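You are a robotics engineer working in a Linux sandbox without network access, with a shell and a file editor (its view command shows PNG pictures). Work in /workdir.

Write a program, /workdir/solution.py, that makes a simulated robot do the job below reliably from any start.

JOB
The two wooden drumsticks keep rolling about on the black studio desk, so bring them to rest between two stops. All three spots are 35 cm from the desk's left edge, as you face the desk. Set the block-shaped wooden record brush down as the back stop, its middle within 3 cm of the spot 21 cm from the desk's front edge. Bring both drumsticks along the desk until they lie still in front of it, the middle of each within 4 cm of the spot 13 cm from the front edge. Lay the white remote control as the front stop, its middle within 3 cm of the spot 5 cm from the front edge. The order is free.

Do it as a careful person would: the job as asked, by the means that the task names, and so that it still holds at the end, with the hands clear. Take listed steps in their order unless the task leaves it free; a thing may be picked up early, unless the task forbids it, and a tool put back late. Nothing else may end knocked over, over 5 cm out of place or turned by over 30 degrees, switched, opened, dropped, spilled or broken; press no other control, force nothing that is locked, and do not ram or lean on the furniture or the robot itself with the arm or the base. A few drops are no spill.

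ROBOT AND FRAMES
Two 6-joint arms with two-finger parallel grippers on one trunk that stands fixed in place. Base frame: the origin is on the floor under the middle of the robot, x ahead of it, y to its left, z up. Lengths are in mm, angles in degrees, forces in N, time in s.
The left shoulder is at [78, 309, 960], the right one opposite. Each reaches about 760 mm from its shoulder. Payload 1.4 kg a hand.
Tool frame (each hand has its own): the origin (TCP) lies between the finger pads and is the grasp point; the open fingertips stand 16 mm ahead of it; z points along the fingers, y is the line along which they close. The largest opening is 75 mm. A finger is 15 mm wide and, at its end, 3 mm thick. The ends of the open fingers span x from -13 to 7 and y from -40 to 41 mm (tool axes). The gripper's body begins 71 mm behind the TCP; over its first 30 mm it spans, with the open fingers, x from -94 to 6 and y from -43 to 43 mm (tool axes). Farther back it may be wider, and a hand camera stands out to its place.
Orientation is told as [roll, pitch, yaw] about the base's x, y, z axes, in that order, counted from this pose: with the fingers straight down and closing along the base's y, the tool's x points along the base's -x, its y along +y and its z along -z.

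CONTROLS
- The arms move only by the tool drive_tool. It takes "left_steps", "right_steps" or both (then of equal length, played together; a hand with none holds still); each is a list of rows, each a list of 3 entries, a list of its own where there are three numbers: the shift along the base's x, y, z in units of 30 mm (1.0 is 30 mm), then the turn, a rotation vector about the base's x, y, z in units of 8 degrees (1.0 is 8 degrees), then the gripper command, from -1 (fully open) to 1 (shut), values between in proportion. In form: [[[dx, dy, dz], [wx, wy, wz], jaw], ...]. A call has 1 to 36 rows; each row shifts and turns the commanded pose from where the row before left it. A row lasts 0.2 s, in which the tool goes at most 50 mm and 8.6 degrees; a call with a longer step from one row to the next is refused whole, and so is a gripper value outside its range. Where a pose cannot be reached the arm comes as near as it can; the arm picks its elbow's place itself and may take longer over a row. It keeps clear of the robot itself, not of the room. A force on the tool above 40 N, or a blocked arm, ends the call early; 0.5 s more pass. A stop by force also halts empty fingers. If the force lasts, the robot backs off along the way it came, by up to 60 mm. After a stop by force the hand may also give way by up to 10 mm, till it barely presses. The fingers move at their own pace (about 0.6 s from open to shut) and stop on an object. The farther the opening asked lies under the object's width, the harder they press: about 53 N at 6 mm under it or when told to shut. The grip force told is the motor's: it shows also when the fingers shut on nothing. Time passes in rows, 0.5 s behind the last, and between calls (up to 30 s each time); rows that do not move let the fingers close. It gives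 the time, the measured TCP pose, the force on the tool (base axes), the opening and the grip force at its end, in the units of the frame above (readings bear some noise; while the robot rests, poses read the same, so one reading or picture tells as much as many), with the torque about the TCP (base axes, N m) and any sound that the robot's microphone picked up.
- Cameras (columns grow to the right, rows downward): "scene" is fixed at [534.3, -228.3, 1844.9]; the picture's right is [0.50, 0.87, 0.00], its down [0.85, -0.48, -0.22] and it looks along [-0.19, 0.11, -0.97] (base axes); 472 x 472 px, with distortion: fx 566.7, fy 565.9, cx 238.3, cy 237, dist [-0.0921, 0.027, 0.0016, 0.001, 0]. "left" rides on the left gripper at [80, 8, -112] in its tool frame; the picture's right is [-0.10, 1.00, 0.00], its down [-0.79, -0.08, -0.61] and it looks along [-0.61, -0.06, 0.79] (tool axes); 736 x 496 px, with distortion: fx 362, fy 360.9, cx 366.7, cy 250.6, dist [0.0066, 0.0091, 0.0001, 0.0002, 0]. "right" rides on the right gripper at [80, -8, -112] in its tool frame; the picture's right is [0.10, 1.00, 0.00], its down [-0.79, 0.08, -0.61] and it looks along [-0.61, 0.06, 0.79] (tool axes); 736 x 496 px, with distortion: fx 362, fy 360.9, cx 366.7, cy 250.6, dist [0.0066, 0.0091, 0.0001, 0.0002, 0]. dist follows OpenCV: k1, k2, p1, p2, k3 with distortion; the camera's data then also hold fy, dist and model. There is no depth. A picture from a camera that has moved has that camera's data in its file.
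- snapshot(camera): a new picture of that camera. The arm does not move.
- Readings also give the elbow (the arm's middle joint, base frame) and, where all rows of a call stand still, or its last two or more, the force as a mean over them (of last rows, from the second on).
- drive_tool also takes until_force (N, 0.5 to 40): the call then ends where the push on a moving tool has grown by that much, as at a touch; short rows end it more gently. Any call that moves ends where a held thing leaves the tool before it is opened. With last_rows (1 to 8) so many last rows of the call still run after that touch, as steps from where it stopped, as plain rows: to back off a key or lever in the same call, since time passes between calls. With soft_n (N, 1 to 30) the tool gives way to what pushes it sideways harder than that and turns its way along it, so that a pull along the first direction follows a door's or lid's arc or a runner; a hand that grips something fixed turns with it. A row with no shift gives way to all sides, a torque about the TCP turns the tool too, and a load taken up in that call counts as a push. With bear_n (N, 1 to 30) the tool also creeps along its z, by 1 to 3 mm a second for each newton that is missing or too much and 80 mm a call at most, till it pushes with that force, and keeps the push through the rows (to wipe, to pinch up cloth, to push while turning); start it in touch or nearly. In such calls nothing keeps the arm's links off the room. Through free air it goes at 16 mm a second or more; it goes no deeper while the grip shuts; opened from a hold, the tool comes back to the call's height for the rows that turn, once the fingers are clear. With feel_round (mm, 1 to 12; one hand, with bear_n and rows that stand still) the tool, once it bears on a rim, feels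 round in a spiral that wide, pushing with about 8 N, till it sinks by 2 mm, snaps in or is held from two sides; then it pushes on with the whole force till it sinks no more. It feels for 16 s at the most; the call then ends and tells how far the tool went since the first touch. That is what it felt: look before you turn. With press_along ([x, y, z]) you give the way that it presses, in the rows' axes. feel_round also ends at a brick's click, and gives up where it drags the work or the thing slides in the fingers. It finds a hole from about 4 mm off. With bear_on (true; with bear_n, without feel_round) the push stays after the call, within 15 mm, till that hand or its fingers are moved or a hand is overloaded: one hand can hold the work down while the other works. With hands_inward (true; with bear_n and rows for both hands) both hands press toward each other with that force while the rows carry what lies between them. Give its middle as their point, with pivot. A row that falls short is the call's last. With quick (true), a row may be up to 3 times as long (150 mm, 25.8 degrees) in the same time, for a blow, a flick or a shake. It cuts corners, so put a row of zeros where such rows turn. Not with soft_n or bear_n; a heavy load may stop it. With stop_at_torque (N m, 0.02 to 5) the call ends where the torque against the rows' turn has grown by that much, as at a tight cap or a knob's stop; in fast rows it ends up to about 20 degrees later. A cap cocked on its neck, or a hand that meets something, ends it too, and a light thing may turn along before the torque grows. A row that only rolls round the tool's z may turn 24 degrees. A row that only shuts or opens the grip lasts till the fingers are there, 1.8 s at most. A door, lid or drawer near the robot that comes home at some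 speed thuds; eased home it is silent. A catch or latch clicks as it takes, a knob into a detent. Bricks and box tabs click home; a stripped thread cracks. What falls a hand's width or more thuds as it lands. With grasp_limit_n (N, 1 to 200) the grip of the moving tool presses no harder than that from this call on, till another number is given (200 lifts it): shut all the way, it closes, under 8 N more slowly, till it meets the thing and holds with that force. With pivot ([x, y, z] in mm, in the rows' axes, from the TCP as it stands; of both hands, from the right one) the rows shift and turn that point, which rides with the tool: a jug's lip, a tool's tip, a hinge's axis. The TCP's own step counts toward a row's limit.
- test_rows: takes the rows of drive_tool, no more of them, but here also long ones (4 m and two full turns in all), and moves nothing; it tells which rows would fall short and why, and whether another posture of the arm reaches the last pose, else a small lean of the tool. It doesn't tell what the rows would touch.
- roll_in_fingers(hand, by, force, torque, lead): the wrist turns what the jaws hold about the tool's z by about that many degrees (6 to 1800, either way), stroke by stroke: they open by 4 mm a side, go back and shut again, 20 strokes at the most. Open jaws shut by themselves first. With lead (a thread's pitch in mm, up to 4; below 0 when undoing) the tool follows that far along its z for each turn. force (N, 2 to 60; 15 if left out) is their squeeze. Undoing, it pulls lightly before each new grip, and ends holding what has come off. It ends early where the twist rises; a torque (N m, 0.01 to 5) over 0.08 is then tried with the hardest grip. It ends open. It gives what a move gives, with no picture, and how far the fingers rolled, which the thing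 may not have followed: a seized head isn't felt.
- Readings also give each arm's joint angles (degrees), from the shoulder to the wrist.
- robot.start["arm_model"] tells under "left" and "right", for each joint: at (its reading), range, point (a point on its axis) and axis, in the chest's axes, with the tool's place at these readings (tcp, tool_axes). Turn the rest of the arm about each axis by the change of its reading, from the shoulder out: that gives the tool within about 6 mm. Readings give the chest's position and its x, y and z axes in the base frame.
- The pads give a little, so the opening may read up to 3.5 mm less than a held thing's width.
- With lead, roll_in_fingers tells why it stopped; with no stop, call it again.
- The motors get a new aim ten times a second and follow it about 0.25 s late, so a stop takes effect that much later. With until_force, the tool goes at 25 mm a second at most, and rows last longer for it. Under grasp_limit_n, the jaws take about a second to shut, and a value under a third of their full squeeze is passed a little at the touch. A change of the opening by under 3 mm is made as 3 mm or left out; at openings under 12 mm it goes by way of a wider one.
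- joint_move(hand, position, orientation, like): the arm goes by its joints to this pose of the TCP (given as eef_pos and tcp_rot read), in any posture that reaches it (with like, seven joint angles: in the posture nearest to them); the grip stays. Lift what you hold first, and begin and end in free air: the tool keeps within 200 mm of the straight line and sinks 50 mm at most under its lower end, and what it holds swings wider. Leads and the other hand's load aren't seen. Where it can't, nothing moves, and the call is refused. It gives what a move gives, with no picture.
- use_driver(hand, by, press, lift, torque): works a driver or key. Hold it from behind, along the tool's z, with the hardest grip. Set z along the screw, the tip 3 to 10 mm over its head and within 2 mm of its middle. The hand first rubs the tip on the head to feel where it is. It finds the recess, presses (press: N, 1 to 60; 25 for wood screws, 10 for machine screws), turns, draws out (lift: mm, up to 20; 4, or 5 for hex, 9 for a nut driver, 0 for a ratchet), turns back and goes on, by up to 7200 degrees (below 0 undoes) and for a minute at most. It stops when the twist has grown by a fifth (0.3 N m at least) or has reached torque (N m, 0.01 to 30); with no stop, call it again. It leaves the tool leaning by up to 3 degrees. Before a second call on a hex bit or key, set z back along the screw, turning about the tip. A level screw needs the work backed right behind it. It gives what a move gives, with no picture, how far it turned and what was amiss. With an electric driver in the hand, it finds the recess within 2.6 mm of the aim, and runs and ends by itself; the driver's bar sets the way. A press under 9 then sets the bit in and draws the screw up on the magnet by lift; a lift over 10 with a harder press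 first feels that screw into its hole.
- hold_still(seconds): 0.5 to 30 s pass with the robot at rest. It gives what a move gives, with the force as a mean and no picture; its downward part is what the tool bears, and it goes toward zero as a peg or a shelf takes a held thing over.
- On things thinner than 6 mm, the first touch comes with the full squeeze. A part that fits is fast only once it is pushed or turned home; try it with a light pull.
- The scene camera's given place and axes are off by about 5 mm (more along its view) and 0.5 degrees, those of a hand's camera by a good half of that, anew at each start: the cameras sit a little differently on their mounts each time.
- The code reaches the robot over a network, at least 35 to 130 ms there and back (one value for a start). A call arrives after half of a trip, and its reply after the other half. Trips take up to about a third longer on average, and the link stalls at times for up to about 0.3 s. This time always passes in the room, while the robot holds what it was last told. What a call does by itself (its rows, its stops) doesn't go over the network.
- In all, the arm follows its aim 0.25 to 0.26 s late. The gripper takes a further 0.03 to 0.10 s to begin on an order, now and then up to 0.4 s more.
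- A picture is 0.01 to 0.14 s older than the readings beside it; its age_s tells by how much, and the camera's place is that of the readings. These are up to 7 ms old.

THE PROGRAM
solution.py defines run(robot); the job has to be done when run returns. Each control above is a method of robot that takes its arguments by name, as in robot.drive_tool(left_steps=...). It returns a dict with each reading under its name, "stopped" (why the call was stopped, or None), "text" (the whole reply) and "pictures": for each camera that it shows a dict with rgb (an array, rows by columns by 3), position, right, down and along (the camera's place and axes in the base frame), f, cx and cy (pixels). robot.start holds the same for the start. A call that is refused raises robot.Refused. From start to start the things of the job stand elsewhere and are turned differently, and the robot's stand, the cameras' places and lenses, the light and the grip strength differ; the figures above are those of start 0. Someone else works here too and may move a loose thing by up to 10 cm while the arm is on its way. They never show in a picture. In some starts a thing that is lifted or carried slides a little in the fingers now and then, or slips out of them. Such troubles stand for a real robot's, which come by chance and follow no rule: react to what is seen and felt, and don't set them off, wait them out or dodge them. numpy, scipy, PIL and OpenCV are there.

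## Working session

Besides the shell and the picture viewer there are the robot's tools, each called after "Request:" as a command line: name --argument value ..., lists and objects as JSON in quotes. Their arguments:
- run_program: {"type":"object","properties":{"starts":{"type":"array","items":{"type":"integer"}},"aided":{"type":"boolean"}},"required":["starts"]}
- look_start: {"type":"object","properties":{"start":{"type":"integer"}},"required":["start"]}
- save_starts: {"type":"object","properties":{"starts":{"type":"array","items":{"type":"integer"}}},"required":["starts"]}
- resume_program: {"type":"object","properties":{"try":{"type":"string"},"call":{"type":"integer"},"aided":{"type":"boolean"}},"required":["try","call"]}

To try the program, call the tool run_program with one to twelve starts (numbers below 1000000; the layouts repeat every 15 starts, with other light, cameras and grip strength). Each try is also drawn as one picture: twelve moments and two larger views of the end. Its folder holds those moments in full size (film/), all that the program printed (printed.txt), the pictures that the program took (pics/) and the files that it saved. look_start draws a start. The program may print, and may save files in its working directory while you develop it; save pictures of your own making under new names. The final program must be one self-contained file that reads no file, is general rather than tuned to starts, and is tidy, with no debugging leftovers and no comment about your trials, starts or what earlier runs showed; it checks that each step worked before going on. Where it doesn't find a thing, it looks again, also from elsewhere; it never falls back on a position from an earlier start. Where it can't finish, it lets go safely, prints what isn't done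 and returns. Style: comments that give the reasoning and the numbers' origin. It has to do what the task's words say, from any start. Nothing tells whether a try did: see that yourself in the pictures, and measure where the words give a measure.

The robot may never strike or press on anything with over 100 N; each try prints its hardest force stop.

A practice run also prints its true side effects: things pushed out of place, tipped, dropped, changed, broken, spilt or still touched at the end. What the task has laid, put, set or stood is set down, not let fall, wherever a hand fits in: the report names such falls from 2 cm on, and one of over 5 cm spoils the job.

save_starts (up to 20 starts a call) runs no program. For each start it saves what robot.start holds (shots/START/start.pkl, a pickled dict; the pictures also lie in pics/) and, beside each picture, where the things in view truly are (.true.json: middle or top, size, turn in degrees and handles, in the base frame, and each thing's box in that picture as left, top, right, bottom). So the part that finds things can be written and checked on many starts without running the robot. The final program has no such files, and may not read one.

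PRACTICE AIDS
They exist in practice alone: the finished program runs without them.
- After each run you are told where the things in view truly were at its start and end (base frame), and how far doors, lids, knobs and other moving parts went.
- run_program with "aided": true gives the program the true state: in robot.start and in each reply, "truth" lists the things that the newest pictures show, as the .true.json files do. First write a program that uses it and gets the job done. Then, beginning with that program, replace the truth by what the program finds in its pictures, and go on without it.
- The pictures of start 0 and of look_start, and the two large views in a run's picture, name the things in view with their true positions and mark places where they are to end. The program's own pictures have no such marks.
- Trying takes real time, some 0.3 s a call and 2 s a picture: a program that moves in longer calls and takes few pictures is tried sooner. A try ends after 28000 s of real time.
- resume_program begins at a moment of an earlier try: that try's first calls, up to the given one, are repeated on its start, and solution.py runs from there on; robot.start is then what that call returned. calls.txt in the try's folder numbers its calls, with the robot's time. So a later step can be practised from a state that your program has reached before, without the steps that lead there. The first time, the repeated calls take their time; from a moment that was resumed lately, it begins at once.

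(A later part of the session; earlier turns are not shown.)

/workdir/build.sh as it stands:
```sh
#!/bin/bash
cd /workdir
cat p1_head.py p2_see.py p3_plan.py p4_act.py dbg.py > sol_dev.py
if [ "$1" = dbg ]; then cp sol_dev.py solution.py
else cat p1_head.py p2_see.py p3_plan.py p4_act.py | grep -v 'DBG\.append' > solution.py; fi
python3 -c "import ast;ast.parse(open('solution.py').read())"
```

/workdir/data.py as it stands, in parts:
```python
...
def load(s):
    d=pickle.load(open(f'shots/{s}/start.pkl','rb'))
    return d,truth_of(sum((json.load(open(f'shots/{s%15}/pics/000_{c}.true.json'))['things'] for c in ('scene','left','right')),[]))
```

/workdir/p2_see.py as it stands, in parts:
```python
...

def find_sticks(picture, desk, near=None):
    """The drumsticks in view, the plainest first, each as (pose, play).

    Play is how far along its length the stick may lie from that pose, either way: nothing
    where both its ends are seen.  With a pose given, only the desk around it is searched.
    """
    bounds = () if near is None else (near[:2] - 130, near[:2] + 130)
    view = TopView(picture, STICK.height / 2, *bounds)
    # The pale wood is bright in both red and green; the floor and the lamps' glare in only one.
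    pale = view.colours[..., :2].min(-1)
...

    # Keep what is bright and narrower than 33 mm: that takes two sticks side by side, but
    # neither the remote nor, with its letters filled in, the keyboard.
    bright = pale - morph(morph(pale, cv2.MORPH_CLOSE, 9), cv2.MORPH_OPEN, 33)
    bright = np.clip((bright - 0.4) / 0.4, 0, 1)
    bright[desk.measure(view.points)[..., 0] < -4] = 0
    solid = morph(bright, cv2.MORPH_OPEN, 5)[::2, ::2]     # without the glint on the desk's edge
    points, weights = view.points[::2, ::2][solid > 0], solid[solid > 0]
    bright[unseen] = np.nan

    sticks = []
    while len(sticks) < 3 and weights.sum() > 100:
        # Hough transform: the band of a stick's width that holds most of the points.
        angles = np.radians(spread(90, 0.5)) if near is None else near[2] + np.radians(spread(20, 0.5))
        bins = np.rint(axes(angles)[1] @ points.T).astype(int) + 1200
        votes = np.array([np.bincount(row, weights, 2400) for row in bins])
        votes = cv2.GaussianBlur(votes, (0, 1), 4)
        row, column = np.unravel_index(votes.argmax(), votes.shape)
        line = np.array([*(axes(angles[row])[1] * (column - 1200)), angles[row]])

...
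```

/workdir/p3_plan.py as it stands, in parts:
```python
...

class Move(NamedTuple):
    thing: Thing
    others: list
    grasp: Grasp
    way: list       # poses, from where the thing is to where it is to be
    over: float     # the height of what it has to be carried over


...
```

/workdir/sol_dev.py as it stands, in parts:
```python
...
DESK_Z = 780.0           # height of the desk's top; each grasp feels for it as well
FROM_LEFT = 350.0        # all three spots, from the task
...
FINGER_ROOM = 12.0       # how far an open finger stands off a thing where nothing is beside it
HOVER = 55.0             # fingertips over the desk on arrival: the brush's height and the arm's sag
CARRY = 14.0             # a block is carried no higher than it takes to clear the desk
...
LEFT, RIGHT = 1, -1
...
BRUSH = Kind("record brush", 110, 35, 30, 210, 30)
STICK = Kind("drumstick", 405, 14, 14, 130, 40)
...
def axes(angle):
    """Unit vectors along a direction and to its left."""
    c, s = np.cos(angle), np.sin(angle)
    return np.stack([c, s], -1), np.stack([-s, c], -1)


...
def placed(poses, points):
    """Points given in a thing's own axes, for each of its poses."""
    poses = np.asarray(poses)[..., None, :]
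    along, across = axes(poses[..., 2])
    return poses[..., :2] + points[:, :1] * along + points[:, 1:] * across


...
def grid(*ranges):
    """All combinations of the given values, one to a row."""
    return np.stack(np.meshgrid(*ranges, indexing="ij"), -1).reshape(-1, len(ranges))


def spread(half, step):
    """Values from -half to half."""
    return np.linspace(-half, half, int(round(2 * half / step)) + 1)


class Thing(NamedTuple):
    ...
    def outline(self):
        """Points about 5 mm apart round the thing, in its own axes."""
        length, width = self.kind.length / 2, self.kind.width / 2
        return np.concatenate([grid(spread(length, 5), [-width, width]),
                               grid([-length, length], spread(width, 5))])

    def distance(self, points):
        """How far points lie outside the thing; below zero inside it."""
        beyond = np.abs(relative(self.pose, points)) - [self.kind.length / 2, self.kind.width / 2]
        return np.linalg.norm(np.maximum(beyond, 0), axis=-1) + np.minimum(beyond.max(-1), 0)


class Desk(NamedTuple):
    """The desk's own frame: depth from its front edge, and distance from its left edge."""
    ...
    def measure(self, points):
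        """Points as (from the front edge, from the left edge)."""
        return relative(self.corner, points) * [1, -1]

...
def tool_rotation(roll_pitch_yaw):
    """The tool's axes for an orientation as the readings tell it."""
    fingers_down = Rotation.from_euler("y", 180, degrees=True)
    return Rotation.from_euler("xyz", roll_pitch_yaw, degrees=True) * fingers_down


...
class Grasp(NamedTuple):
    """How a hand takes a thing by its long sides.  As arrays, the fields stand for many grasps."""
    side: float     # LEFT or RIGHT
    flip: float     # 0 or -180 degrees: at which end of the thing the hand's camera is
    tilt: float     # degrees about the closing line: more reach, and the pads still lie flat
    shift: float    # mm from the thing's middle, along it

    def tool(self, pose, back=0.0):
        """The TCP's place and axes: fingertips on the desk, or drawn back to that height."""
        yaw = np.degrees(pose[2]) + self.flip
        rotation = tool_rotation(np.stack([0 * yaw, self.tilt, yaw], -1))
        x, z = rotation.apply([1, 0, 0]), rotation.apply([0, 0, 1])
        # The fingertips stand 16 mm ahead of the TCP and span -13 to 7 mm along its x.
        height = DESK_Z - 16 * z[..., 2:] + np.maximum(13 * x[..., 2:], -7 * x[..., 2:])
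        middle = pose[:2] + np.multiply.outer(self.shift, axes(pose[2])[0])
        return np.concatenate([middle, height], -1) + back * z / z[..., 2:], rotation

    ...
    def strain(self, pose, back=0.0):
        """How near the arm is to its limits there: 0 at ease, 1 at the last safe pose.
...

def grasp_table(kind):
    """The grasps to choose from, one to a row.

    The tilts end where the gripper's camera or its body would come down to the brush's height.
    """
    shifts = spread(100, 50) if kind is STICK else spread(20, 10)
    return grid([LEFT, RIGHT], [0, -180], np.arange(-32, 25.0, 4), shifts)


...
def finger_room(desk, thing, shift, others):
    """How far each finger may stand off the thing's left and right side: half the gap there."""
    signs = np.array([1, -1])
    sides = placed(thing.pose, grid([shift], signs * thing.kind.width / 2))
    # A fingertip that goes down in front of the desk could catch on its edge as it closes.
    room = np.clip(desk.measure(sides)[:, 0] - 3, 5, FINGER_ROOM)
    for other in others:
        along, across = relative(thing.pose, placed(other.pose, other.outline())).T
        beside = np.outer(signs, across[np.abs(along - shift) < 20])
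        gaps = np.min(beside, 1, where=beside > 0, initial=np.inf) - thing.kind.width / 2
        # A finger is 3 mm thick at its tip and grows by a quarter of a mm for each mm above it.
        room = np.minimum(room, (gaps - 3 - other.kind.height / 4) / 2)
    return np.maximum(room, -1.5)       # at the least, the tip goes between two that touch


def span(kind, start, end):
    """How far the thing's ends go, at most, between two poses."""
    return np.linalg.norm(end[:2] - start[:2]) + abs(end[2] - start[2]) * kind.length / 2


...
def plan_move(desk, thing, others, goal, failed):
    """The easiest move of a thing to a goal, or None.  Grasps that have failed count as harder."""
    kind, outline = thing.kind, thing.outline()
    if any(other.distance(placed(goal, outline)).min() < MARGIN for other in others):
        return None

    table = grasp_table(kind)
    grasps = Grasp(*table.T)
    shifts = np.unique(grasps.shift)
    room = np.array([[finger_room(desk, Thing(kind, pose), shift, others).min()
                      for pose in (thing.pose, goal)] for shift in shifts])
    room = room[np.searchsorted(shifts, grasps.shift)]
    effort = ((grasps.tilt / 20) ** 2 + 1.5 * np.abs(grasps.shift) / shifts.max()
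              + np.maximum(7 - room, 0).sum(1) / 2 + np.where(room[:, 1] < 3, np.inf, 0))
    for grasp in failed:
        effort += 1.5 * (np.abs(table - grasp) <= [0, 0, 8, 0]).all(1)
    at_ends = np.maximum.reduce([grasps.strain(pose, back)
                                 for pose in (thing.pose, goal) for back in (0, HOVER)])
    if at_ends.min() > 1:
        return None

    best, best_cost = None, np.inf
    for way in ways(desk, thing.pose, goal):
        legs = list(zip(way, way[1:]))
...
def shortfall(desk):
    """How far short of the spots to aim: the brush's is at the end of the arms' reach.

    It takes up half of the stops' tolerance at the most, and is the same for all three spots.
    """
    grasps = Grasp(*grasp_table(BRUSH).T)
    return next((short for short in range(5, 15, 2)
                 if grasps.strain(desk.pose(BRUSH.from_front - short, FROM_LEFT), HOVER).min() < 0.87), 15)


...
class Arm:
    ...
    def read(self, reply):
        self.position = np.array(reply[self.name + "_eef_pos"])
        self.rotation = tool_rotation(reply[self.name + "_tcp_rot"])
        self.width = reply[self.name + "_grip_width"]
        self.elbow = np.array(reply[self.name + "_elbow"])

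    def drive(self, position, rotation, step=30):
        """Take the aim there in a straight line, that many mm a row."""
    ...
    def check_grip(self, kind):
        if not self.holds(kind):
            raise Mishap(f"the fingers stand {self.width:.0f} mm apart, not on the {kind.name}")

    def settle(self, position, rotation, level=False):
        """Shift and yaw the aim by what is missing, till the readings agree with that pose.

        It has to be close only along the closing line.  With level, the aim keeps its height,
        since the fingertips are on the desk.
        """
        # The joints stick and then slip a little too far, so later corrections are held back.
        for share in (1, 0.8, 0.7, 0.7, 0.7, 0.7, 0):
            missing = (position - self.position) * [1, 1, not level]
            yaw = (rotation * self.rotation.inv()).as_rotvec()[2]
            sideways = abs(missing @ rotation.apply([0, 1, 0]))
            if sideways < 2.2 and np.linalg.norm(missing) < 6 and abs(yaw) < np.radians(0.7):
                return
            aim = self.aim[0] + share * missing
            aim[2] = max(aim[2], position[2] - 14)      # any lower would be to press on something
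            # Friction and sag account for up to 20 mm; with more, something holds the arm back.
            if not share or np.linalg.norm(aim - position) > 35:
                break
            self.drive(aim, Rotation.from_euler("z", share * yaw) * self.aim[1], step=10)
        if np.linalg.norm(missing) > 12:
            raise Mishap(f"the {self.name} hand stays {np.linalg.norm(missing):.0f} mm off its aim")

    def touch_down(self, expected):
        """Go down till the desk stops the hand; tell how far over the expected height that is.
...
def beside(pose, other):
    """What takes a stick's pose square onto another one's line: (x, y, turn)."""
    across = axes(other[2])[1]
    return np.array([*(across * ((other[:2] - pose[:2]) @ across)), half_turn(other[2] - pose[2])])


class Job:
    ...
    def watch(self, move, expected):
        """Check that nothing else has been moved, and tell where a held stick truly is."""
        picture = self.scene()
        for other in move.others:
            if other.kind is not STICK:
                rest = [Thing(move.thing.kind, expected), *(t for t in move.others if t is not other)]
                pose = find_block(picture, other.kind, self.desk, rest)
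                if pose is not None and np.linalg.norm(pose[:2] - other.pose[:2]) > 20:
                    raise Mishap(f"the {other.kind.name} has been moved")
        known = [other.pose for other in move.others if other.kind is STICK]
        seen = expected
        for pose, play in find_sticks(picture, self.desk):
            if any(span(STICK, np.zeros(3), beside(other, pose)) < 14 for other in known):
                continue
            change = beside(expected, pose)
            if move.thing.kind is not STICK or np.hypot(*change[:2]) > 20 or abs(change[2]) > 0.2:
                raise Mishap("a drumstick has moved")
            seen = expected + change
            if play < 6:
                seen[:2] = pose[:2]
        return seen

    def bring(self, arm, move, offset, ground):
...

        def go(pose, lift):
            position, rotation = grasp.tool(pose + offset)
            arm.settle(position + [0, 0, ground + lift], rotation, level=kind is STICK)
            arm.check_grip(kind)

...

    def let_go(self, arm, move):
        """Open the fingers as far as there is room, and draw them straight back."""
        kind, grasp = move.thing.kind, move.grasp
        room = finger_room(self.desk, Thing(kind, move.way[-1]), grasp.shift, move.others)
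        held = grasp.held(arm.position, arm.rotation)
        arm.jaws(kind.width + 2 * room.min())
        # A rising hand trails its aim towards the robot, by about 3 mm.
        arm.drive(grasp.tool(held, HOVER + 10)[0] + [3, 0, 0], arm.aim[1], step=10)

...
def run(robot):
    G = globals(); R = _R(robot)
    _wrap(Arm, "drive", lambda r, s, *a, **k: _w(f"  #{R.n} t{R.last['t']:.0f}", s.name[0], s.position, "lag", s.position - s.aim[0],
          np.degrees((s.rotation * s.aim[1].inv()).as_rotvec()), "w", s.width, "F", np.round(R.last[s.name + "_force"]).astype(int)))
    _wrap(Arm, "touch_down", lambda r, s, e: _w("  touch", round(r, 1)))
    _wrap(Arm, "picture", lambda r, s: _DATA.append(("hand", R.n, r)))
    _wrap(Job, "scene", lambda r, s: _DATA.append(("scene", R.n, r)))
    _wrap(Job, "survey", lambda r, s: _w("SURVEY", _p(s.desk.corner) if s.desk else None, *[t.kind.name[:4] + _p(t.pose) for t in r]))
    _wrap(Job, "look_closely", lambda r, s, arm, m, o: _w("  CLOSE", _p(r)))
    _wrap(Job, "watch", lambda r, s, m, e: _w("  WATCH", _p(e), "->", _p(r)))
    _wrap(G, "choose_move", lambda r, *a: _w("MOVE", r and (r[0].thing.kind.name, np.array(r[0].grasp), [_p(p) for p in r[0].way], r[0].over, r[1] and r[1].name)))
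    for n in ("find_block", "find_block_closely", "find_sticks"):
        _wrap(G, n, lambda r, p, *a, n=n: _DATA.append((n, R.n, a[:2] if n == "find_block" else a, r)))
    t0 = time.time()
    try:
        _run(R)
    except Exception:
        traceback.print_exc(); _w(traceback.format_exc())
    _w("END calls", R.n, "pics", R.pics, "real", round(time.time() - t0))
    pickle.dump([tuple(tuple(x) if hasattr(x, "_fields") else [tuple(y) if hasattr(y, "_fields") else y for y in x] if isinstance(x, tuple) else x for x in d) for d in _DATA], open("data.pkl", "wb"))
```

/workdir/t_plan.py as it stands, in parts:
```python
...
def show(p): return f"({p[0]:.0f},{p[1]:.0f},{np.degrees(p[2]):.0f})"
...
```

View /workdir/m.png

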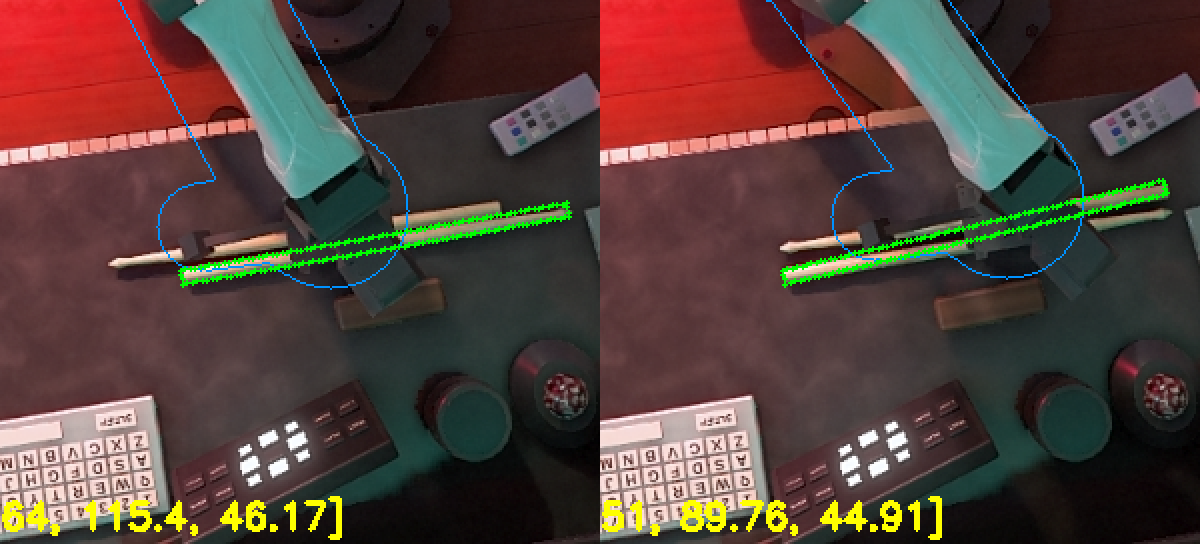

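```bash
cd /workdir && python3 - <<'E'
def sub(f,a,b,n=1):
    s=open(f).read(); assert s.count(a)==n,(f,a,s.count(a)); open(f,'w').write(s.replace(a,b))
f='p3_plan.py'
sub(f,'''    shift: float    # mm from the thing's middle, along it
''','''    shift: float    # mm from the thing's middle, along it
    lean: float     # degrees about the thing's length: yet more reach, but the thing tips with it
''')
sub(f,'''        yaw = np.degrees(pose[2]) + self.flip
        rotation = tool_rotation(np.stack([0 * yaw, self.tilt, yaw], -1))
        x, z = rotation.apply([1, 0, 0]), rotation.apply([0, 0, 1])
        # The fingertips stand 16 mm ahead of the TCP and span -13 to 7 mm along its x.
        height = DESK_Z - 16 * z[..., 2:] + np.maximum(13 * x[..., 2:], -7 * x[..., 2:])
''','''        none = np.zeros_like(self.tilt)
        rotation = (Rotation.from_euler("z", pose[2])
                    * Rotation.from_euler("x", np.expand_dims(self.lean, -1), degrees=True)
                    * tool_rotation(np.stack([none, self.tilt, self.flip], -1)))
        x, y, z = (rotation.apply(axis) for axis in np.eye(3))
        # The fingertips stand 16 mm ahead of the TCP, span -13 to 7 mm along its x and, open
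        # for the brush, stand 30 mm to either side.
        height = DESK_Z + (np.maximum(13 * x, -7 * x) + 30 * np.abs(y) - 16 * z)[..., 2:]
''')
sub(f,'''def grasp_table(kind):
    """The grasps to choose from, one to a row.

    The tilts end where the gripper's camera or its body would come down to the brush's height.
    """
    shifts = spread(100, 50) if kind is STICK else spread(20, 10)
    return grid([LEFT, RIGHT], [0, -180], np.arange(-32, 25.0, 4), shifts)
''','''def grasp_table(kind, leans=(0,)):
    """The grasps to choose from, one to a row.

    The tilts end where the gripper's camera or its body would come down to the brush's height.
    For a stick they end sooner, since the hand tilts on while it slides one.
    """
    tilts, shifts = ((np.arange(-24, 17, 4), spread(100, 50)) if kind is STICK
                     else (np.arange(-32, 25, 4), spread(20, 10)))
    return grid([LEFT, RIGHT], [0, -180], tilts, shifts, leans)


def least_strain(pose):
    """The strain of the easiest upright grasp of the brush at that pose."""
    return Grasp(*grasp_table(BRUSH).T).strain(pose, HOVER).min()
''')
sub(f,'''    table = grasp_table(kind)
    grasps''','''    # Only the brush is tall enough for a leaning grasp, and it gets one only if it needs one.
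    far = kind is BRUSH and (least_strain(thing.pose) > 0.97 or len(failed) > 2)
    table = grasp_table(kind, (0, -7, -14) if far else (0,))
    grasps''')
sub(f,'''    effort = ((grasps.tilt / 20) ** 2 + 1.5''','''    effort = ((grasps.tilt / 20) ** 2 + (grasps.lean / 7) ** 2 + 1.5''')
sub(f,'<= [0, 0, 8, 0]','<= [0, 0, 8, 0, 0]')
sub(f,'''    grasps = Grasp(*grasp_table(BRUSH).T)
    return next((short for short in range(5, 15, 2)
                 if grasps.strain(desk.pose(BRUSH.from_front - short, FROM_LEFT), HOVER).min() < 0.87), 15)
''','''    return next((short for short in range(5, 15, 2)
                 if least_strain(desk.pose(BRUSH.from_front - short, FROM_LEFT)) < 0.87), 15)
''')
sub(f,'''    # A fingertip that goes down in front of the desk could catch on its edge as it closes.
    room = np.clip(desk.measure(sides)[:, 0] - 3, 5, FINGER_ROOM)
''','''    # A fingertip that goes down in front of the desk could catch on its edge as it closes, and
    # the desk's own gear begins 260 mm from that edge.
    depths = desk.measure(sides)[:, 0]
    room = np.clip(np.minimum(depths - 3, 260 - depths), 5, FINGER_ROOM)
''')

f='p2_see.py'
sub(f,'def find_sticks(picture, desk, near=None):\n    """The drumsticks in view, the plainest first, each as (pose, play).',
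 'def find_sticks(picture, desk, near=None, known=()):\n    """The drumsticks in view but for known things, the plainest first, each as (pose, play).')
sub(f,'''    bright[unseen] = np.nan
''','''    bright[unseen] = np.nan
    for thing in known:
        weights = weights * (thing.distance(points) > 5)
''')

f='p4_act.py'
sub(f,'''            self.drive(aim, Rotation.from_euler("z", share * yaw) * self.aim[1], step=10)
''','''            yaw_ahead = (self.aim[1] * rotation.inv()).as_rotvec()[2] + share * yaw
            self.drive(aim, Rotation.from_euler("z", yaw_ahead) * rotation, step=10)
''')
sub(f,'''        known = [other.pose for other in move.others if other.kind is STICK]
        seen = expected
        for pose, play in find_sticks(picture, self.desk):
            if any(span(STICK, np.zeros(3), beside(other, pose)) < 14 for other in known):
                continue
''','''        seen = expected
        for pose, play in find_sticks(picture, self.desk, known=move.others):
''')
s=open(f).read()
i=s.index('        def go(pose, lift):'); j=s.index('    def let_go')
s=s[:i]+'''        def go(pose, lift=0, tilt=0):
            position, rotation = grasp._replace(tilt=grasp.tilt + tilt).tool(pose + offset)
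            arm.settle(position + [0, 0, ground + lift], rotation, level=kind is STICK)
            arm.check_grip(kind)

        if kind is STICK:
            # The hand's height wanders by 3 mm on the way.  It tilts on by a degree or so at each
            # stretch, which is more than that at the stick's end: so the stick stays on the desk.
            tilts = np.linspace(2, 6, len(stations)) * (1 if grasp.tilt > 0 else -1)
            for station, tilt in zip(stations[1:] + stations[-1:], tilts):
                # One degree of yaw is 4 mm at the stick's ends, so the scene camera steers.
                held = grasp.held(arm.position, arm.rotation)
                offset = held - self.watch(move, held - offset)
                go(station, tilt=tilt)
        else:
            for station in stations:
                go(station, move.over + CARRY)
                self.watch(move, station)
            go(stations[-1], 5)
        arm.touch_down(grasp.tool(stations[-1])[0][2] + ground)

'''+s[j:]
open(f,'w').write(s)
sub('dbg.py','lambda r, p, *a, n=n: _DATA','lambda r, p, *a, n=n, **k: _DATA')
E
./build.sh dbg; cat t_plan.py; python3 - <<'E'
import sol_dev as S, numpy as np, scipy
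print(scipy.__version__)
p=np.array([600,0,np.pi/2])
for lean in (0,-14):
  for flip in (0,-180):
    g=S.Grasp(*np.array([-1,flip,-20,0,lean],float)); pos,r=g.tool(p); print(pos,r.apply([0,0,1]).round(2),r.apply([0,1,0]).round(2),g.strain(p),g.held(pos,r))
E
```

```text
import sys,time; from data import *; import sol_dev as S, kin
from collections import defaultdict
np.set_printoptions(precision=0,suppress=True,linewidth=200)
def P(t): return np.array([t[0],t[1],np.radians(t[2])])
def show(p): return f"({p[0]:.0f},{p[1]:.0f},{np.degrees(p[2]):.0f})"
def sim(desk,things,verbose=True,d=None):
    first=None; n=0
    while True:
        things=[things[0]]+sorted(things[1:3],key=lambda t:-t.pose[0])+[things[3]]
        g=S.open_goals(desk,things)
        if all(S.lies_at(things[i],q) for i,q in g.items()): return n
        t0=time.time(); r=S.choose_move(desk,things,first,defaultdict(list))
        if r is None or n>12: return -1
        m,first=r; n+=1
        if verbose:
            A=kin.Arm(d,'left' if m.grasp.side>0 else 'right'); Q=[]
            for pose in (m.way[0],m.way[-1]):
                for back in (0,55):
                    p,R=m.grasp.tool(pose,back); q,e=A.ik(p,R.as_matrix()); Q.append([q[3],q[4],abs(q[6]),e])
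            Q=np.array(Q)
            print('  ',m.thing.kind.name[:6],np.array(m.grasp),'>'.join(show(p) for p in m.way),m.over,'aside' if first else '',f'{time.time()-t0:.1f}s','j4min',Q[:,0].min().round(),Q[:,1:].max(0))
        things=[S.Thing(t.kind,m.way[-1]) if t is m.thing else t for t in things]
if __name__=='__main__':
  for s in range(15):
    d,T=load(s); desk=S.Desk(np.array([351,296+T['dy'],0.]))
    things=[S.Thing(S.BRUSH,P(T['brush']))]+[S.Thing(S.STICK,P(t)) for t in T['sticks']]+[S.Thing(S.REMOTE,P(T['remote']))]
    print(s); print('  =>',sim(desk,things,True,d))
1.16.1Traceback (most recent call last):
  File "<stdin>", line 6, in <module>
  File "/workdir/sol_dev.py", line 417, in tool
    return np.concatenate([middle, height], -1) + back * z / z[..., 2:], rotation
           ~~~~~~~~~~~~~~^^^^^^^^^^^^^^^^^^^^^^
ValueError: all the input arrays must have same number of dimensions, but the array at index 0 has 1 dimension(s) and the array at index 1 has 2 dimension(s)
```

```bash
cd /workdir && python3 - <<'E'
def sub(f,a,b,n=1):
    s=open(f).read(); assert s.count(a)==n,(f,a,s.count(a)); open(f,'w').write(s.replace(a,b))
sub('p3_plan.py','''        none = np.zeros_like(self.tilt)
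        rotation = (Rotation.from_euler("z", pose[2])
                    * Rotation.from_euler("x", np.expand_dims(self.lean, -1), degrees=True)
                    * tool_rotation(np.stack([none, self.tilt, self.flip], -1)))
''','''        zero = np.zeros_like(self.tilt)
        rotation = (Rotation.from_euler("z", pose[2])
                    * Rotation.from_rotvec(np.stack([self.lean, zero, zero], -1), degrees=True)
                    * tool_rotation(np.stack([zero, self.tilt, self.flip], -1)))
''')
E
./build.sh dbg; python3 - <<'E'
import sol_dev as S, numpy as np, scipy
p=np.array([600,0,np.pi/2])
for lean in (0,-14):
  for flip in (0,-180):
    g=S.Grasp(*np.array([-1,flip,-20,0,lean],float)); pos,r=g.tool(p); print(pos,r.apply([0,0,1]).round(2).tolist(),r.apply([0,1,0]).round(2).tolist(),g.strain(p),g.held(pos,r))
E
cat > t_mc.py <<'E'
import sys; from t_plan import *
from multiprocessing import Pool
def case(k):
    rng=np.random.default_rng(k); s=k%15
    d,T=load(s); desk=S.Desk(np.array([351,296+T['dy'],0.]))
    things=[S.Thing(S.BRUSH,P(T['brush']))]+[S.Thing(S.STICK,P(t)) for t in T['sticks']]+[S.Thing(S.REMOTE,P(T['remote']))]
    i=[0,0,1,2,3][rng.integers(5)]
    for _ in range(200):
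        a=rng.uniform(0,6.283); p=things[i].pose+[*(S.axes(a)[0]*rng.uniform(50,100)),rng.normal()*0.07]
        o=S.placed(p,things[i].outline()); m=desk.measure(o)
        if m[:,0].min()>0 and m[:,0].max()<268 and m[:,1].min()>5 and not ((m[:,0]>119)&(m[:,1]<124)).any() and all(t.distance(o).min()>4 for j,t in enumerate(things) if j!=i): break
    else: return k,i,None,0
    things[i]=S.Thing(things[i].kind,p)
    return k,i,[show(t.pose) for t in things],sim(desk,things,len(sys.argv)==2,d)
if __name__=='__main__':
    if len(sys.argv)==2: print(case(int(sys.argv[1]))); sys.exit()
    with Pool(2) as Q:
        R=Q.map(case,range(int(sys.argv[1]),int(sys.argv[2])),1)
    for r in R:
        if r[3]<0 or r[3]>7: print(r)
    print(np.unique([r[3] for r in R],return_counts=True))
E
time OMP_NUM_THREADS=1 timeout 560 python3 t_mc.py 0 150
```

```text
[600.    0.  797.4] [0.0, 0.34, -0.94] [-1.0, 0.0, 0.0] 1.9965065589763182 [600.    0.    1.6]
[600.    0.  797.4] [-0.0, -0.34, -0.94] [1.0, -0.0, 0.0] 2.4902654142341425 [600.    0.    1.6]
[600.    0.  804.2] [0.23, 0.34, -0.91] [-0.97, 0.0, -0.24] 1.368679923319903 [600.    0.    1.6]
[600.    0.  804.2] [0.23, -0.34, -0.91] [0.97, -0.0, 0.24] 1.8965841279538291 [600.    0.    1.6]
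(7, 3, ['(555,25,90)', '(465,-325,88)', '(381,-292,91)', '(455,106,106)'], -1)
(array([-1,  3,  4,  5,  6,  7]), array([ 1,  1, 91, 47,  9,  1]))
real	1m11.124s
user	2m16.710s
sys	0m0.246s
```

```bash
cd /workdir && python3 t_mc.py 7; time OMP_NUM_THREADS=1 timeout 500 python3 t_mc.py 150 750
```

```text
   remote [   1. -180.  -12.    0.    0.] (455,106,106)>(430,38,90) 0.0 aside 11.4s j4min 75.0 [56. 54.  0.]
   drumst [ -1.   0. -16.   0.   0.] (465,-325,88)>(465,-325,88)>(493,-325,90)>(493,-104,90) 0.0  0.2s j4min 67.0 [60. 94.  0.]
   remote [   1. -180.  -12.    0.    0.] (430,38,90)>(430,38,90)>(401,38,90)>(401,38,90) 0.0 aside 11.4s j4min 75.0 [56. 54.  0.]
   drumst [-1.  0. -8.  0.  0.] (381,-292,91)>(381,-292,91)>(459,-292,90)>(459,-104,90) 0.0  0.1s j4min 74.0 [59. 87.  0.]
   remote [ -1.   0. -16.   0.   0.] (401,38,90)>(396,-104,90) 0.0  10.9s j4min 71.0 [54. 61.  0.]
(7, 3, ['(555,25,90)', '(465,-325,88)', '(381,-292,91)', '(455,106,106)'], -1)
(577, 1, ['(555,25,90)', '(545,-310,89)', '(381,-292,91)', '(384,159,110)'], -1)
(604, 0, ['(543,-54,101)', '(430,-293,90)', '(385,-293,90)', '(400,101,110)'], -1)
(652, 1, ['(555,25,90)', '(534,-303,82)', '(381,-292,91)', '(384,159,110)'], -1)
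(array([-1,  0,  3,  4,  5,  6,  7]), array([  3,   1,   3, 359, 198,  35,   1]))
real	4m46.836s
user	9m23.993s
sys	0m0.655s
```

```bash
cd /workdir && python3 t_mc.py 577;  python3 t_mc.py 604; python3 - <<'E'
import sol_dev as S, numpy as np
G=S.Grasp(*S.grasp_table(S.BRUSH).T)
np.set_printoptions(precision=2)
for y in (-100,-50,-25,0,25,50,75):
    print(y,[ '%.2f/%.2f'%tuple(np.maximum(G.strain(np.array([x,y,1.571]),55),G.strain(np.array([x,y,1.571])))[G.side==s].min() for s in (1,-1)) for x in (515,535,555,575)])
E
```

```text
   drumst [-1.  0. -4.  0.  0.] (545,-310,89)>(545,-310,89)>(493,-310,90)>(493,-104,90) 0.0  2.0s j4min 54.0 [71. 87.  0.]
   drumst [-1.  0. -8.  0.  0.] (381,-292,91)>(381,-292,91)>(459,-292,90)>(459,-104,90) 0.0  14.7s j4min 74.0 [59. 87.  0.]
   remote [   1. -180.  -24.    0.    0.] (384,159,110)>(396,-104,90) 0.0  19.7s j4min 64.0 [48. 51.  0.]
(577, 1, ['(555,25,90)', '(545,-310,89)', '(381,-292,91)', '(384,159,110)'], -1)
   drumst [ -1.   0. -12. -50.   0.] (430,-293,90)>(430,-293,90)>(493,-293,90)>(493,-54,90) 0.0  20.8s j4min 64.0 [63. 97.  0.]
   drumst [ -1.   0. -16.   0.   0.] (385,-293,90)>(385,-243,90)>(459,-243,90)>(459,-54,90) 0.0  20.2s j4min 72.0 [56. 92.  0.]
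   remote [   1. -180.  -20.    0.    0.] (400,101,110)>(396,-54,90) 0.0  20.8s j4min 74.0 [49. 45.  0.]
(604, 0, ['(543,-54,101)', '(430,-293,90)', '(385,-293,90)', '(400,101,110)'], -1)
-100 ['1.23/0.42', '1.44/0.58', '1.44/0.80', '1.58/1.03']
-50 ['0.93/0.52', '1.14/0.75', '1.25/0.84', '1.34/1.08']
-25 ['0.79/0.59', '1.01/0.81', '1.14/0.92', '1.25/1.12']
0 ['0.67/0.67', '0.90/0.90', '1.03/1.03', '1.18/1.18']
25 ['0.58/0.79', '0.81/1.01', '0.92/1.14', '1.12/1.26']
50 ['0.51/0.93', '0.74/1.14', '0.84/1.25', '1.08/1.34']
75 ['0.46/1.07', '0.69/1.28', '0.81/1.35', '1.05/1.45']
```

```bash
cd /workdir && python3 - <<'E'
def sub(f,a,b,n=1):
    s=open(f).read(); assert s.count(a)==n,(f,a,s.count(a)); open(f,'w').write(s.replace(a,b))
f='p3_plan.py'
s=open(f).read()
i=s.index('def grasp_table'); j=s.index('class Move')
open(f,'w').write(s[:i]+'''def grasp_table(kind):
    """The grasps to choose from, one to a row.

    The tilts end where the gripper's camera or its body would come down to the brush's height;
    for a stick sooner, since the hand tilts on while it slides one.  Only the brush is tall
    enough for a leaning grasp.
    """
    if kind is STICK:
        return grid([LEFT, RIGHT], [0, -180], np.arange(-24, 17, 4), spread(100, 50), [0])
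    leans = [0, -7, -14] if kind is BRUSH else [0]
    return grid([LEFT, RIGHT], [0, -180], np.arange(-32, 25, 4), spread(20, 10), leans)


'''+s[j:])
sub(f,'''    # Only the brush is tall enough for a leaning grasp, and it gets one only if it needs one.
    far = kind is BRUSH and (least_strain(thing.pose) > 0.97 or len(failed) > 2)
    table = grasp_table(kind, (0, -7, -14) if far else (0,))
''','''    table = grasp_table(kind)
''')
sub(f,'(grasps.lean / 7) ** 2 + 1.5','0.6 * np.abs(grasps.lean) + 1.5')
sub(f,'''    return next((short for short in range(5, 15, 2)
                 if least_strain(desk.pose(BRUSH.from_front - short, FROM_LEFT)) < 0.87), 15)
''','''    grasps = Grasp(*grasp_table(BRUSH).T)
    for short in range(5, 15, 2):
        strain = grasps.strain(desk.pose(BRUSH.from_front - short, FROM_LEFT), HOVER)
        if strain[grasps.lean == 0].min() < 0.87:
            return short
    return 15
''')
E
./build.sh dbg; python3 t_plan.py | grep -E "record|=>" | cut -c1-120; sed -i 's/leans = \[0, -7, -14\] if kind is BRUSH/leans = [0, -14] if kind is BRUSH/; s/0.6 \* np.abs(grasps.lean)/-0.6 * np.abs(grasps.lean)/' solution.py; grep -n "lean" solution.py | head -20
```

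```text
   record [ -1.   0. -32. -20.   0.] (530,21,90)>(556,-54,90) 0.0  0.7s j4min 42.0 [67. 71.  0.]
  => 5
   record [ -1.   0. -32. -20.   0.] (525,18,90)>(556,-54,90) 0.0  0.4s j4min 42.0 [67. 71.  0.]
  => 4
   record [ -1.   0. -32. -20.   0.] (461,79,90)>(556,-54,90) 0.0  0.4s j4min 42.0 [67. 71.  0.]
  => 4
   record [ -1.   0. -32. -20.   0.] (521,6,90)>(556,-54,90) 0.0  0.4s j4min 42.0 [67. 71.  0.]
  => 4
   record [  -1. -180.   20.    0.    0.] (493,-56,90)>(556,-54,90) 0.0  0.4s j4min 45.0 [ 68. 110.   0.]
  => 4
   record [  -1. -180.   24.  -20.    0.] (558,-7,90)>(556,-54,90) 0.0  0.4s j4min 43.0 [ 66. 110.   0.]
  => 4
   record [ -1.   0. -32.   0. -14.] (541,71,90)>(556,-54,90) 0.0  0.4s j4min 49.0 [38. 69.  0.]
  => 4
   record [ -1.   0. -32. -10.  -7.] (555,25,90)>(556,-104,90) 0.0  0.5s j4min 42.0 [52. 76.  0.]
  => 4
   record [  -1. -180.   20.    0.    0.] (494,-72,90)>(556,-54,90) 0.0  0.5s j4min 44.0 [ 68. 108.   0.]
  => 4
   record [  -1. -180.   20.    0.    0.] (500,-79,90)>(556,-54,90) 0.0  0.5s j4min 45.0 [ 68. 108.   0.]
  => 4
   record [ -1.   0. -28.   0.   0.] (373,-40,90)>(556,-104,90) 0.0  0.5s j4min 42.0 [70. 74.  0.]
  => 5
   record [ -1.   0. -32.   0.  -7.] (513,72,90)>(556,-54,90) 0.0  0.5s j4min 49.0 [50. 69.  0.]
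  => 4
   record [  -1. -180.   20.    0.    0.] (532,-41,90)>(556,-104,90) 0.0  0.4s j4min 50.0 [ 67. 110.   0.]
  => 4
   record [ -1.   0. -32. -20.   0.] (473,67,90)>(556,-54,90) 0.0  0.4s j4min 42.0 [67. 72.  0.]
  => 4
   record [  -1. -180.   20.    0.    0.] (473,-85,90)>(556,-54,90) 0.0  0.5s j4min 45.0 [ 68. 108.   0.]
  => 5
404:    lean: float     # degrees about the thing's length: yet more reach, but the thing tips with it
410:                    * Rotation.from_rotvec(np.stack([self.lean, zero, zero], -1), degrees=True)
454:    enough for a leaning grasp.
458:    leans = [0, -14] if kind is BRUSH else [0]
459:    return grid([LEFT, RIGHT], [0, -180], np.arange(-32, 25, 4), spread(20, 10), leans)
514:    effort = ((grasps.tilt / 20) ** 2 + -0.6 * np.abs(grasps.lean) + 1.5 * np.abs(grasps.shift) / shifts.max()
554:        if strain[grasps.lean == 0].min() < 0.87:
```

Request:
run_program --starts '[156,157,155]' --aided true

```text
start 156: the program ran to its end; ended at 225 s after 140 calls; force stops 0; side effects: none; picture: runs/012_start156/film.png
truly, at the start (base frame, mm): velvet brush middle [541.0, 71.0, 795.0], turned -90.0 degrees; studio desk top [490.0, -520.0, 780.0], turned -90.0 degrees; drumstick middle [440.0, -222.0, 787.0], turned 82.0 degrees; drumstick middle [385.0, -293.0, 787.0], turned -90.0 degrees; remote control middle [384.0, 149.0, 787.0], turned -160.0 degrees; music keyboard lowest d sharp key middle [415.0, -192.0, 649.0], turned to -0.0 degrees (shut 0.0, open 4.0); music keyboard lowest d key middle [376.0, -180.0, 643.0], turned to -0.0 degrees (shut 0.0, open 4.0); music keyboard lowest c sharp key middle [415.0, -169.0, 649.0], turned to -0.0 degrees (shut 0.0, open 4.0); music keyboard lowest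 e key middle [383.0, -205.0, 643.0], turned to -0.0 degrees (shut 0.0, open 4.0); music keyboard lowest c key middle [383.0, -155.0, 643.0], turned to -0.0 degrees (shut 0.0, open 4.0); music keyboard lowest f key middle [383.0, -226.0, 643.0], turned to -0.0 degrees (shut 0.0, open 4.0); music keyboard lowest f sharp key middle [415.0, -239.0, 649.0], turned to -0.0 degrees (shut 0.0, open 4.0); music keyboard lowest g key middle [376.0, -251.0, 643.0], turned to -0.0 degrees (shut 0.0, open 4.0); music keyboard lowest g sharp key middle [415.0, -263.0, 649.0], turned to -0.0 degrees (shut 0.0, open 4.0); music keyboard mod wheel middle [390.0, -113.0, 644.0], turned to -0.0 degrees (shut -40.0, open 40.0); music keyboard lowest a key middle [376.0, -274.0, 643.0], turned to -0.0 degrees (shut 0.0, open 4.0)
truly, at the end (base frame, mm): velvet brush middle [561.0, -52.0, 795.0], turned -89.0 degrees; studio desk top [490.0, -520.0, 780.0], turned -90.0 degrees; drumstick middle [495.0, -47.0, 787.0], turned 91.0 degrees; drumstick middle [463.0, -57.0, 787.0], turned -90.0 degrees; remote control middle [399.0, -53.0, 787.0], turned -179.0 degrees; music keyboard low g key middle [376.0, -415.0, 643.0], turned to -0.0 degrees (shut 0.0, open 4.0); music keyboard low a key middle [376.0, -439.0, 643.0], turned to -0.0 degrees (shut 0.0, open 4.0); music keyboard low f key middle [383.0, -390.0, 643.0], turned to -0.0 degrees (shut 0.0, open 4.0); music keyboard low d key middle [376.0, -345.0, 643.0], turned to -0.0 degrees (shut 0.0, open 4.0); music keyboard low e key middle [383.0, -370.0, 643.0], turned to -0.0 degrees (shut 0.0, open 4.0); music keyboard low b key middle [383.0, -464.0, 643.0], turned to -0.0 degrees (shut 0.0, open 4.0); music keyboard middle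 c key middle [383.0, -484.0, 643.0], turned to -0.0 degrees (shut 0.0, open 4.0); music keyboard low c key middle [383.0, -320.0, 643.0], turned to -0.0 degrees (shut 0.0, open 4.0); music keyboard middle d key middle [376.0, -509.0, 643.0], turned to -0.0 degrees (shut 0.0, open 4.0); music keyboard low f sharp key middle [415.0, -404.0, 649.0], turned to -0.0 degrees (shut 0.0, open 4.0); music keyboard low g sharp key middle [415.0, -427.0, 649.0], turned to -0.0 degrees (shut 0.0, open 4.0)
truly, parts that move: music keyboard lowest d sharp key turns from 0 (shut) to 4 (open) degrees: -0 at the start, -0 to -0 on the way, -0 at the end; music keyboard lowest d key turns from 0 (shut) to 4 (open) degrees: -0 at the start, -0 to -0 on the way, -0 at the end; music keyboard lowest c sharp key turns from 0 (shut) to 4 (open) degrees: -0 at the start, -0 to -0 on the way, -0 at the end; music keyboard lowest e key turns from 0 (shut) to 4 (open) degrees: -0 at the start, -0 to -0 on the way, -0 at the end; music keyboard lowest c key turns from 0 (shut) to 4 (open) degrees: -0 at the start, -0 to -0 on the way, -0 at the end; music keyboard lowest f key turns from 0 (shut) to 4 (open) degrees: -0 at the start, -0 to -0 on the way, -0 at the end; music keyboard lowest f sharp key turns from 0 (shut) to 4 (open) degrees: -0 at the start, -0 to -0 on the way, -0 at the end; music keyboard lowest g key turns from 0 (shut) to 4 (open) degrees: -0 at the start, -0 to -0 on the way, -0 at the end
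Done: record brush 2 mm from its spot.
Done: drumstick 14 mm from its spot.
Done: drumstick 20 mm from its spot.
Done: remote control 5 mm from its spot.

start 157: the program ran to its end; ended at 303 s after 186 calls; force stops 0; side effects: none; picture: runs/012_start157/film.png
truly, at the start (base frame, mm): velvet brush middle [555.0, 25.0, 795.0], turned -90.0 degrees; studio desk top [490.0, -570.0, 780.0], turned -90.0 degrees; drumstick middle [465.0, -325.0, 787.0], turned -92.0 degrees; drumstick middle [381.0, -292.0, 787.0], turned 91.0 degrees; remote control middle [384.0, 159.0, 787.0], turned -160.0 degrees; remote control brightness seven key middle [379.0, 172.0, 794.0], slid to -0.0 (shut 0.0, open 1.0); remote control brightness six key middle [390.0, 176.0, 794.0], slid to -0.0 (shut 0.0, open 1.0); remote control brightness eight key middle [368.0, 168.0, 794.0], slid to -0.0 (shut 0.0, open 1.0); music keyboard lowest c key middle [383.0, -205.0, 643.0], turned to -0.0 degrees (shut 0.0, open 4.0); music keyboard lowest d key middle [376.0, -230.0, 643.0], turned to -0.0 degrees (shut 0.0, open 4.0); music keyboard lowest c sharp key middle [415.0, -219.0, 649.0], turned to -0.0 degrees (shut 0.0, open 4.0); remote control brightness four key middle [385.0, 155.0, 794.0], slid to -0.0 (shut 0.0, open 1.0); remote control brightness three key middle [396.0, 159.0, 794.0], slid to -0.0 (shut 0.0, open 1.0); remote control brightness five key middle [375.0, 151.0, 794.0], slid to -0.0 (shut 0.0, open 1.0); music keyboard lowest d sharp key middle [415.0, -242.0, 649.0], turned to -0.0 degrees (shut 0.0, open 4.0); music keyboard mod wheel middle [390.0, -163.0, 644.0], turned to -0.0 degrees (shut -40.0, open 40.0)
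truly, at the end (base frame, mm): velvet brush middle [562.0, -100.0, 795.0], turned -89.0 degrees; studio desk top [490.0, -570.0, 780.0], turned -90.0 degrees; drumstick middle [499.0, -105.0, 787.0], turned -89.0 degrees; drumstick middle [462.0, -102.0, 787.0], turned 90.0 degrees; remote control middle [402.0, -106.0, 787.0], turned 180.0 degrees; remote control pink key middle [390.0, -146.0, 794.0], slid to -0.0 (shut 0.0, open 1.0); remote control blue key middle [402.0, -146.0, 794.0], slid to -0.0 (shut 0.0, open 1.0); remote control brightness two key middle [390.0, -128.0, 794.0], slid to -0.0 (shut 0.0, open 1.0); remote control teal key middle [413.0, -146.0, 794.0], slid to -0.0 (shut 0.0, open 1.0); music keyboard low d key middle [376.0, -395.0, 643.0], turned to -0.0 degrees (shut 0.0, open 4.0); remote control brightness one key middle [402.0, -128.0, 794.0], slid to -0.0 (shut 0.0, open 1.0); music keyboard low e key middle [383.0, -420.0, 643.0], turned to -0.0 degrees (shut 0.0, open 4.0); music keyboard low g key middle [376.0, -465.0, 643.0], turned to -0.0 degrees (shut 0.0, open 4.0); music keyboard low c key middle [383.0, -370.0, 643.0], turned to -0.0 degrees (shut 0.0, open 4.0); music keyboard low f key middle [383.0, -440.0, 643.0], turned to -0.0 degrees (shut 0.0, open 4.0); music keyboard lowest b key middle [383.0, -349.0, 643.0], turned to -0.0 degrees (shut 0.0, open 4.0)
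truly, parts that move: remote control brightness seven key slides from 0 (shut) to 1 (open) mm: -0 at the start, -0 to -0 on the way, -0 at the end; remote control brightness six key slides from 0 (shut) to 1 (open) mm: -0 at the start, -0 to -0 on the way, -0 at the end; remote control brightness eight key slides from 0 (shut) to 1 (open) mm: -0 at the start, -0 to -0 on the way, -0 at the end; music keyboard lowest c key turns from 0 (shut) to 4 (open) degrees: -0 at the start, -0 to -0 on the way, -0 at the end; music keyboard lowest d key turns from 0 (shut) to 4 (open) degrees: -0 at the start, -0 to -0 on the way, -0 at the end; music keyboard lowest c sharp key turns from 0 (shut) to 4 (open) degrees: -0 at the start, -0 to -0 on the way, -0 at the end; remote control brightness four key slides from 0 (shut) to 1 (open) mm: -0 at the start, -0 to -0 on the way, -0 at the end; remote control brightness three key slides from 0 (shut) to 1 (open) mm: -0 at the start, -0 to -0 on the way, -0 at the end
Moving the record brush: the fingers stand 39 mm apart, not on the record brush; looking again.
Moving the record brush: the fingers stand 39 mm apart, not on the record brush; looking again.
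Done: record brush 5 mm from its spot.
Done: drumstick 16 mm from its spot.
Done: drumstick 21 mm from its spot.
Done: remote control 1 mm from its spot.

start 155: the program ran to its end; ended at 314 s after 189 calls; force stops 0; side effects: none; picture: runs/012_start155/film.png
truly, at the start (base frame, mm): velvet brush middle [558.0, -7.0, 795.0], turned -90.0 degrees; studio desk top [490.0, -520.0, 780.0], turned -90.0 degrees; drumstick middle [430.0, -293.0, 787.0], turned -90.0 degrees; drumstick middle [385.0, -293.0, 787.0], turned -90.0 degrees; remote control middle [381.0, 110.0, 787.0], turned -160.0 degrees; remote control brightness five key middle [372.0, 102.0, 794.0], slid to -0.0 (shut 0.0, open 1.0); remote control brightness two key middle [378.0, 85.0, 794.0], slid to -0.0 (shut 0.0, open 1.0); remote control brightness eight key middle [365.0, 119.0, 794.0], slid to -0.0 (shut 0.0, open 1.0); remote control pink key middle [384.0, 68.0, 794.0], slid to -0.0 (shut 0.0, open 1.0); remote control brightness four key middle [382.0, 106.0, 794.0], slid to -0.0 (shut 0.0, open 1.0); remote control brightness one key middle [389.0, 89.0, 794.0], slid to -0.0 (shut 0.0, open 1.0); remote control brightness seven key middle [376.0, 123.0, 794.0], slid to -0.0 (shut 0.0, open 1.0); remote control blue key middle [395.0, 72.0, 794.0], slid to -0.0 (shut 0.0, open 1.0); remote control brightness three key middle [393.0, 110.0, 794.0], slid to -0.0 (shut 0.0, open 1.0); remote control white key middle [399.0, 93.0, 794.0], slid to -0.0 (shut 0.0, open 1.0); remote control brightness six key middle [387.0, 127.0, 794.0], slid to -0.0 (shut 0.0, open 1.0)
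truly, at the end (base frame, mm): velvet brush middle [567.0, -58.0, 795.0], turned -91.0 degrees; studio desk top [490.0, -520.0, 780.0], turned -90.0 degrees; drumstick middle [498.0, -45.0, 787.0], turned -90.0 degrees; drumstick middle [463.0, -45.0, 787.0], turned -90.0 degrees; remote control middle [405.0, -59.0, 787.0], turned 180.0 degrees; music keyboard low g key middle [376.0, -415.0, 643.0], turned to -0.0 degrees (shut 0.0, open 4.0); music keyboard low a key middle [376.0, -439.0, 643.0], turned to -0.0 degrees (shut 0.0, open 4.0); music keyboard low f key middle [383.0, -390.0, 643.0], turned to -0.0 degrees (shut 0.0, open 4.0); music keyboard low d key middle [376.0, -345.0, 643.0], turned to -0.0 degrees (shut 0.0, open 4.0); music keyboard low e key middle [383.0, -370.0, 643.0], turned to -0.0 degrees (shut 0.0, open 4.0); music keyboard low b key middle [383.0, -464.0, 643.0], turned to -0.0 degrees (shut 0.0, open 4.0); music keyboard middle c key middle [383.0, -484.0, 643.0], turned to -0.0 degrees (shut 0.0, open 4.0); music keyboard middle d key middle [376.0, -509.0, 643.0], turned to -0.0 degrees (shut 0.0, open 4.0); music keyboard low c key middle [383.0, -320.0, 643.0], turned to -0.0 degrees (shut 0.0, open 4.0); music keyboard low f sharp key middle [415.0, -404.0, 649.0], turned to -0.0 degrees (shut 0.0, open 4.0); music keyboard low g sharp key middle [415.0, -427.0, 649.0], turned to -0.0 degrees (shut 0.0, open 4.0)
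truly, parts that move: remote control brightness five key slides from 0 (shut) to 1 (open) mm: -0 at the start, -0 to -0 on the way, -0 at the end; remote control brightness two key slides from 0 (shut) to 1 (open) mm: -0 at the start, -0 to -0 on the way, -0 at the end; remote control brightness eight key slides from 0 (shut) to 1 (open) mm: -0 at the start, -0 to -0 on the way, -0 at the end; remote control pink key slides from 0 (shut) to 1 (open) mm: -0 at the start, -0 to -0 on the way, -0 at the end; remote control brightness four key slides from 0 (shut) to 1 (open) mm: -0 at the start, -0 to -0 on the way, -0 at the end; remote control brightness one key slides from 0 (shut) to 1 (open) mm: -0 at the start, -0 to -0 on the way, -0 at the end; remote control brightness seven key slides from 0 (shut) to 1 (open) mm: -0 at the start, -0 to -0 on the way, -0 at the end; remote control blue key slides from 0 (shut) to 1 (open) mm: -0 at the start, -0 to -0 on the way, -0 at the end
Moving the record brush: the fingers stand 39 mm apart, not on the record brush; looking again.
Moving the record brush: the fingers stand 39 mm apart, not on the record brush; looking again.
Moving the record brush: the fingers stand 39 mm apart, not on the record brush; looking again.
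Moving the record brush: the fingers stand 39 mm apart, not on the record brush; looking again.
Done: record brush 4 mm from its spot.
Done: drumstick 19 mm from its spot.
Done: drumstick 23 mm from its spot.
Done: remote control 4 mm from its spot.
```

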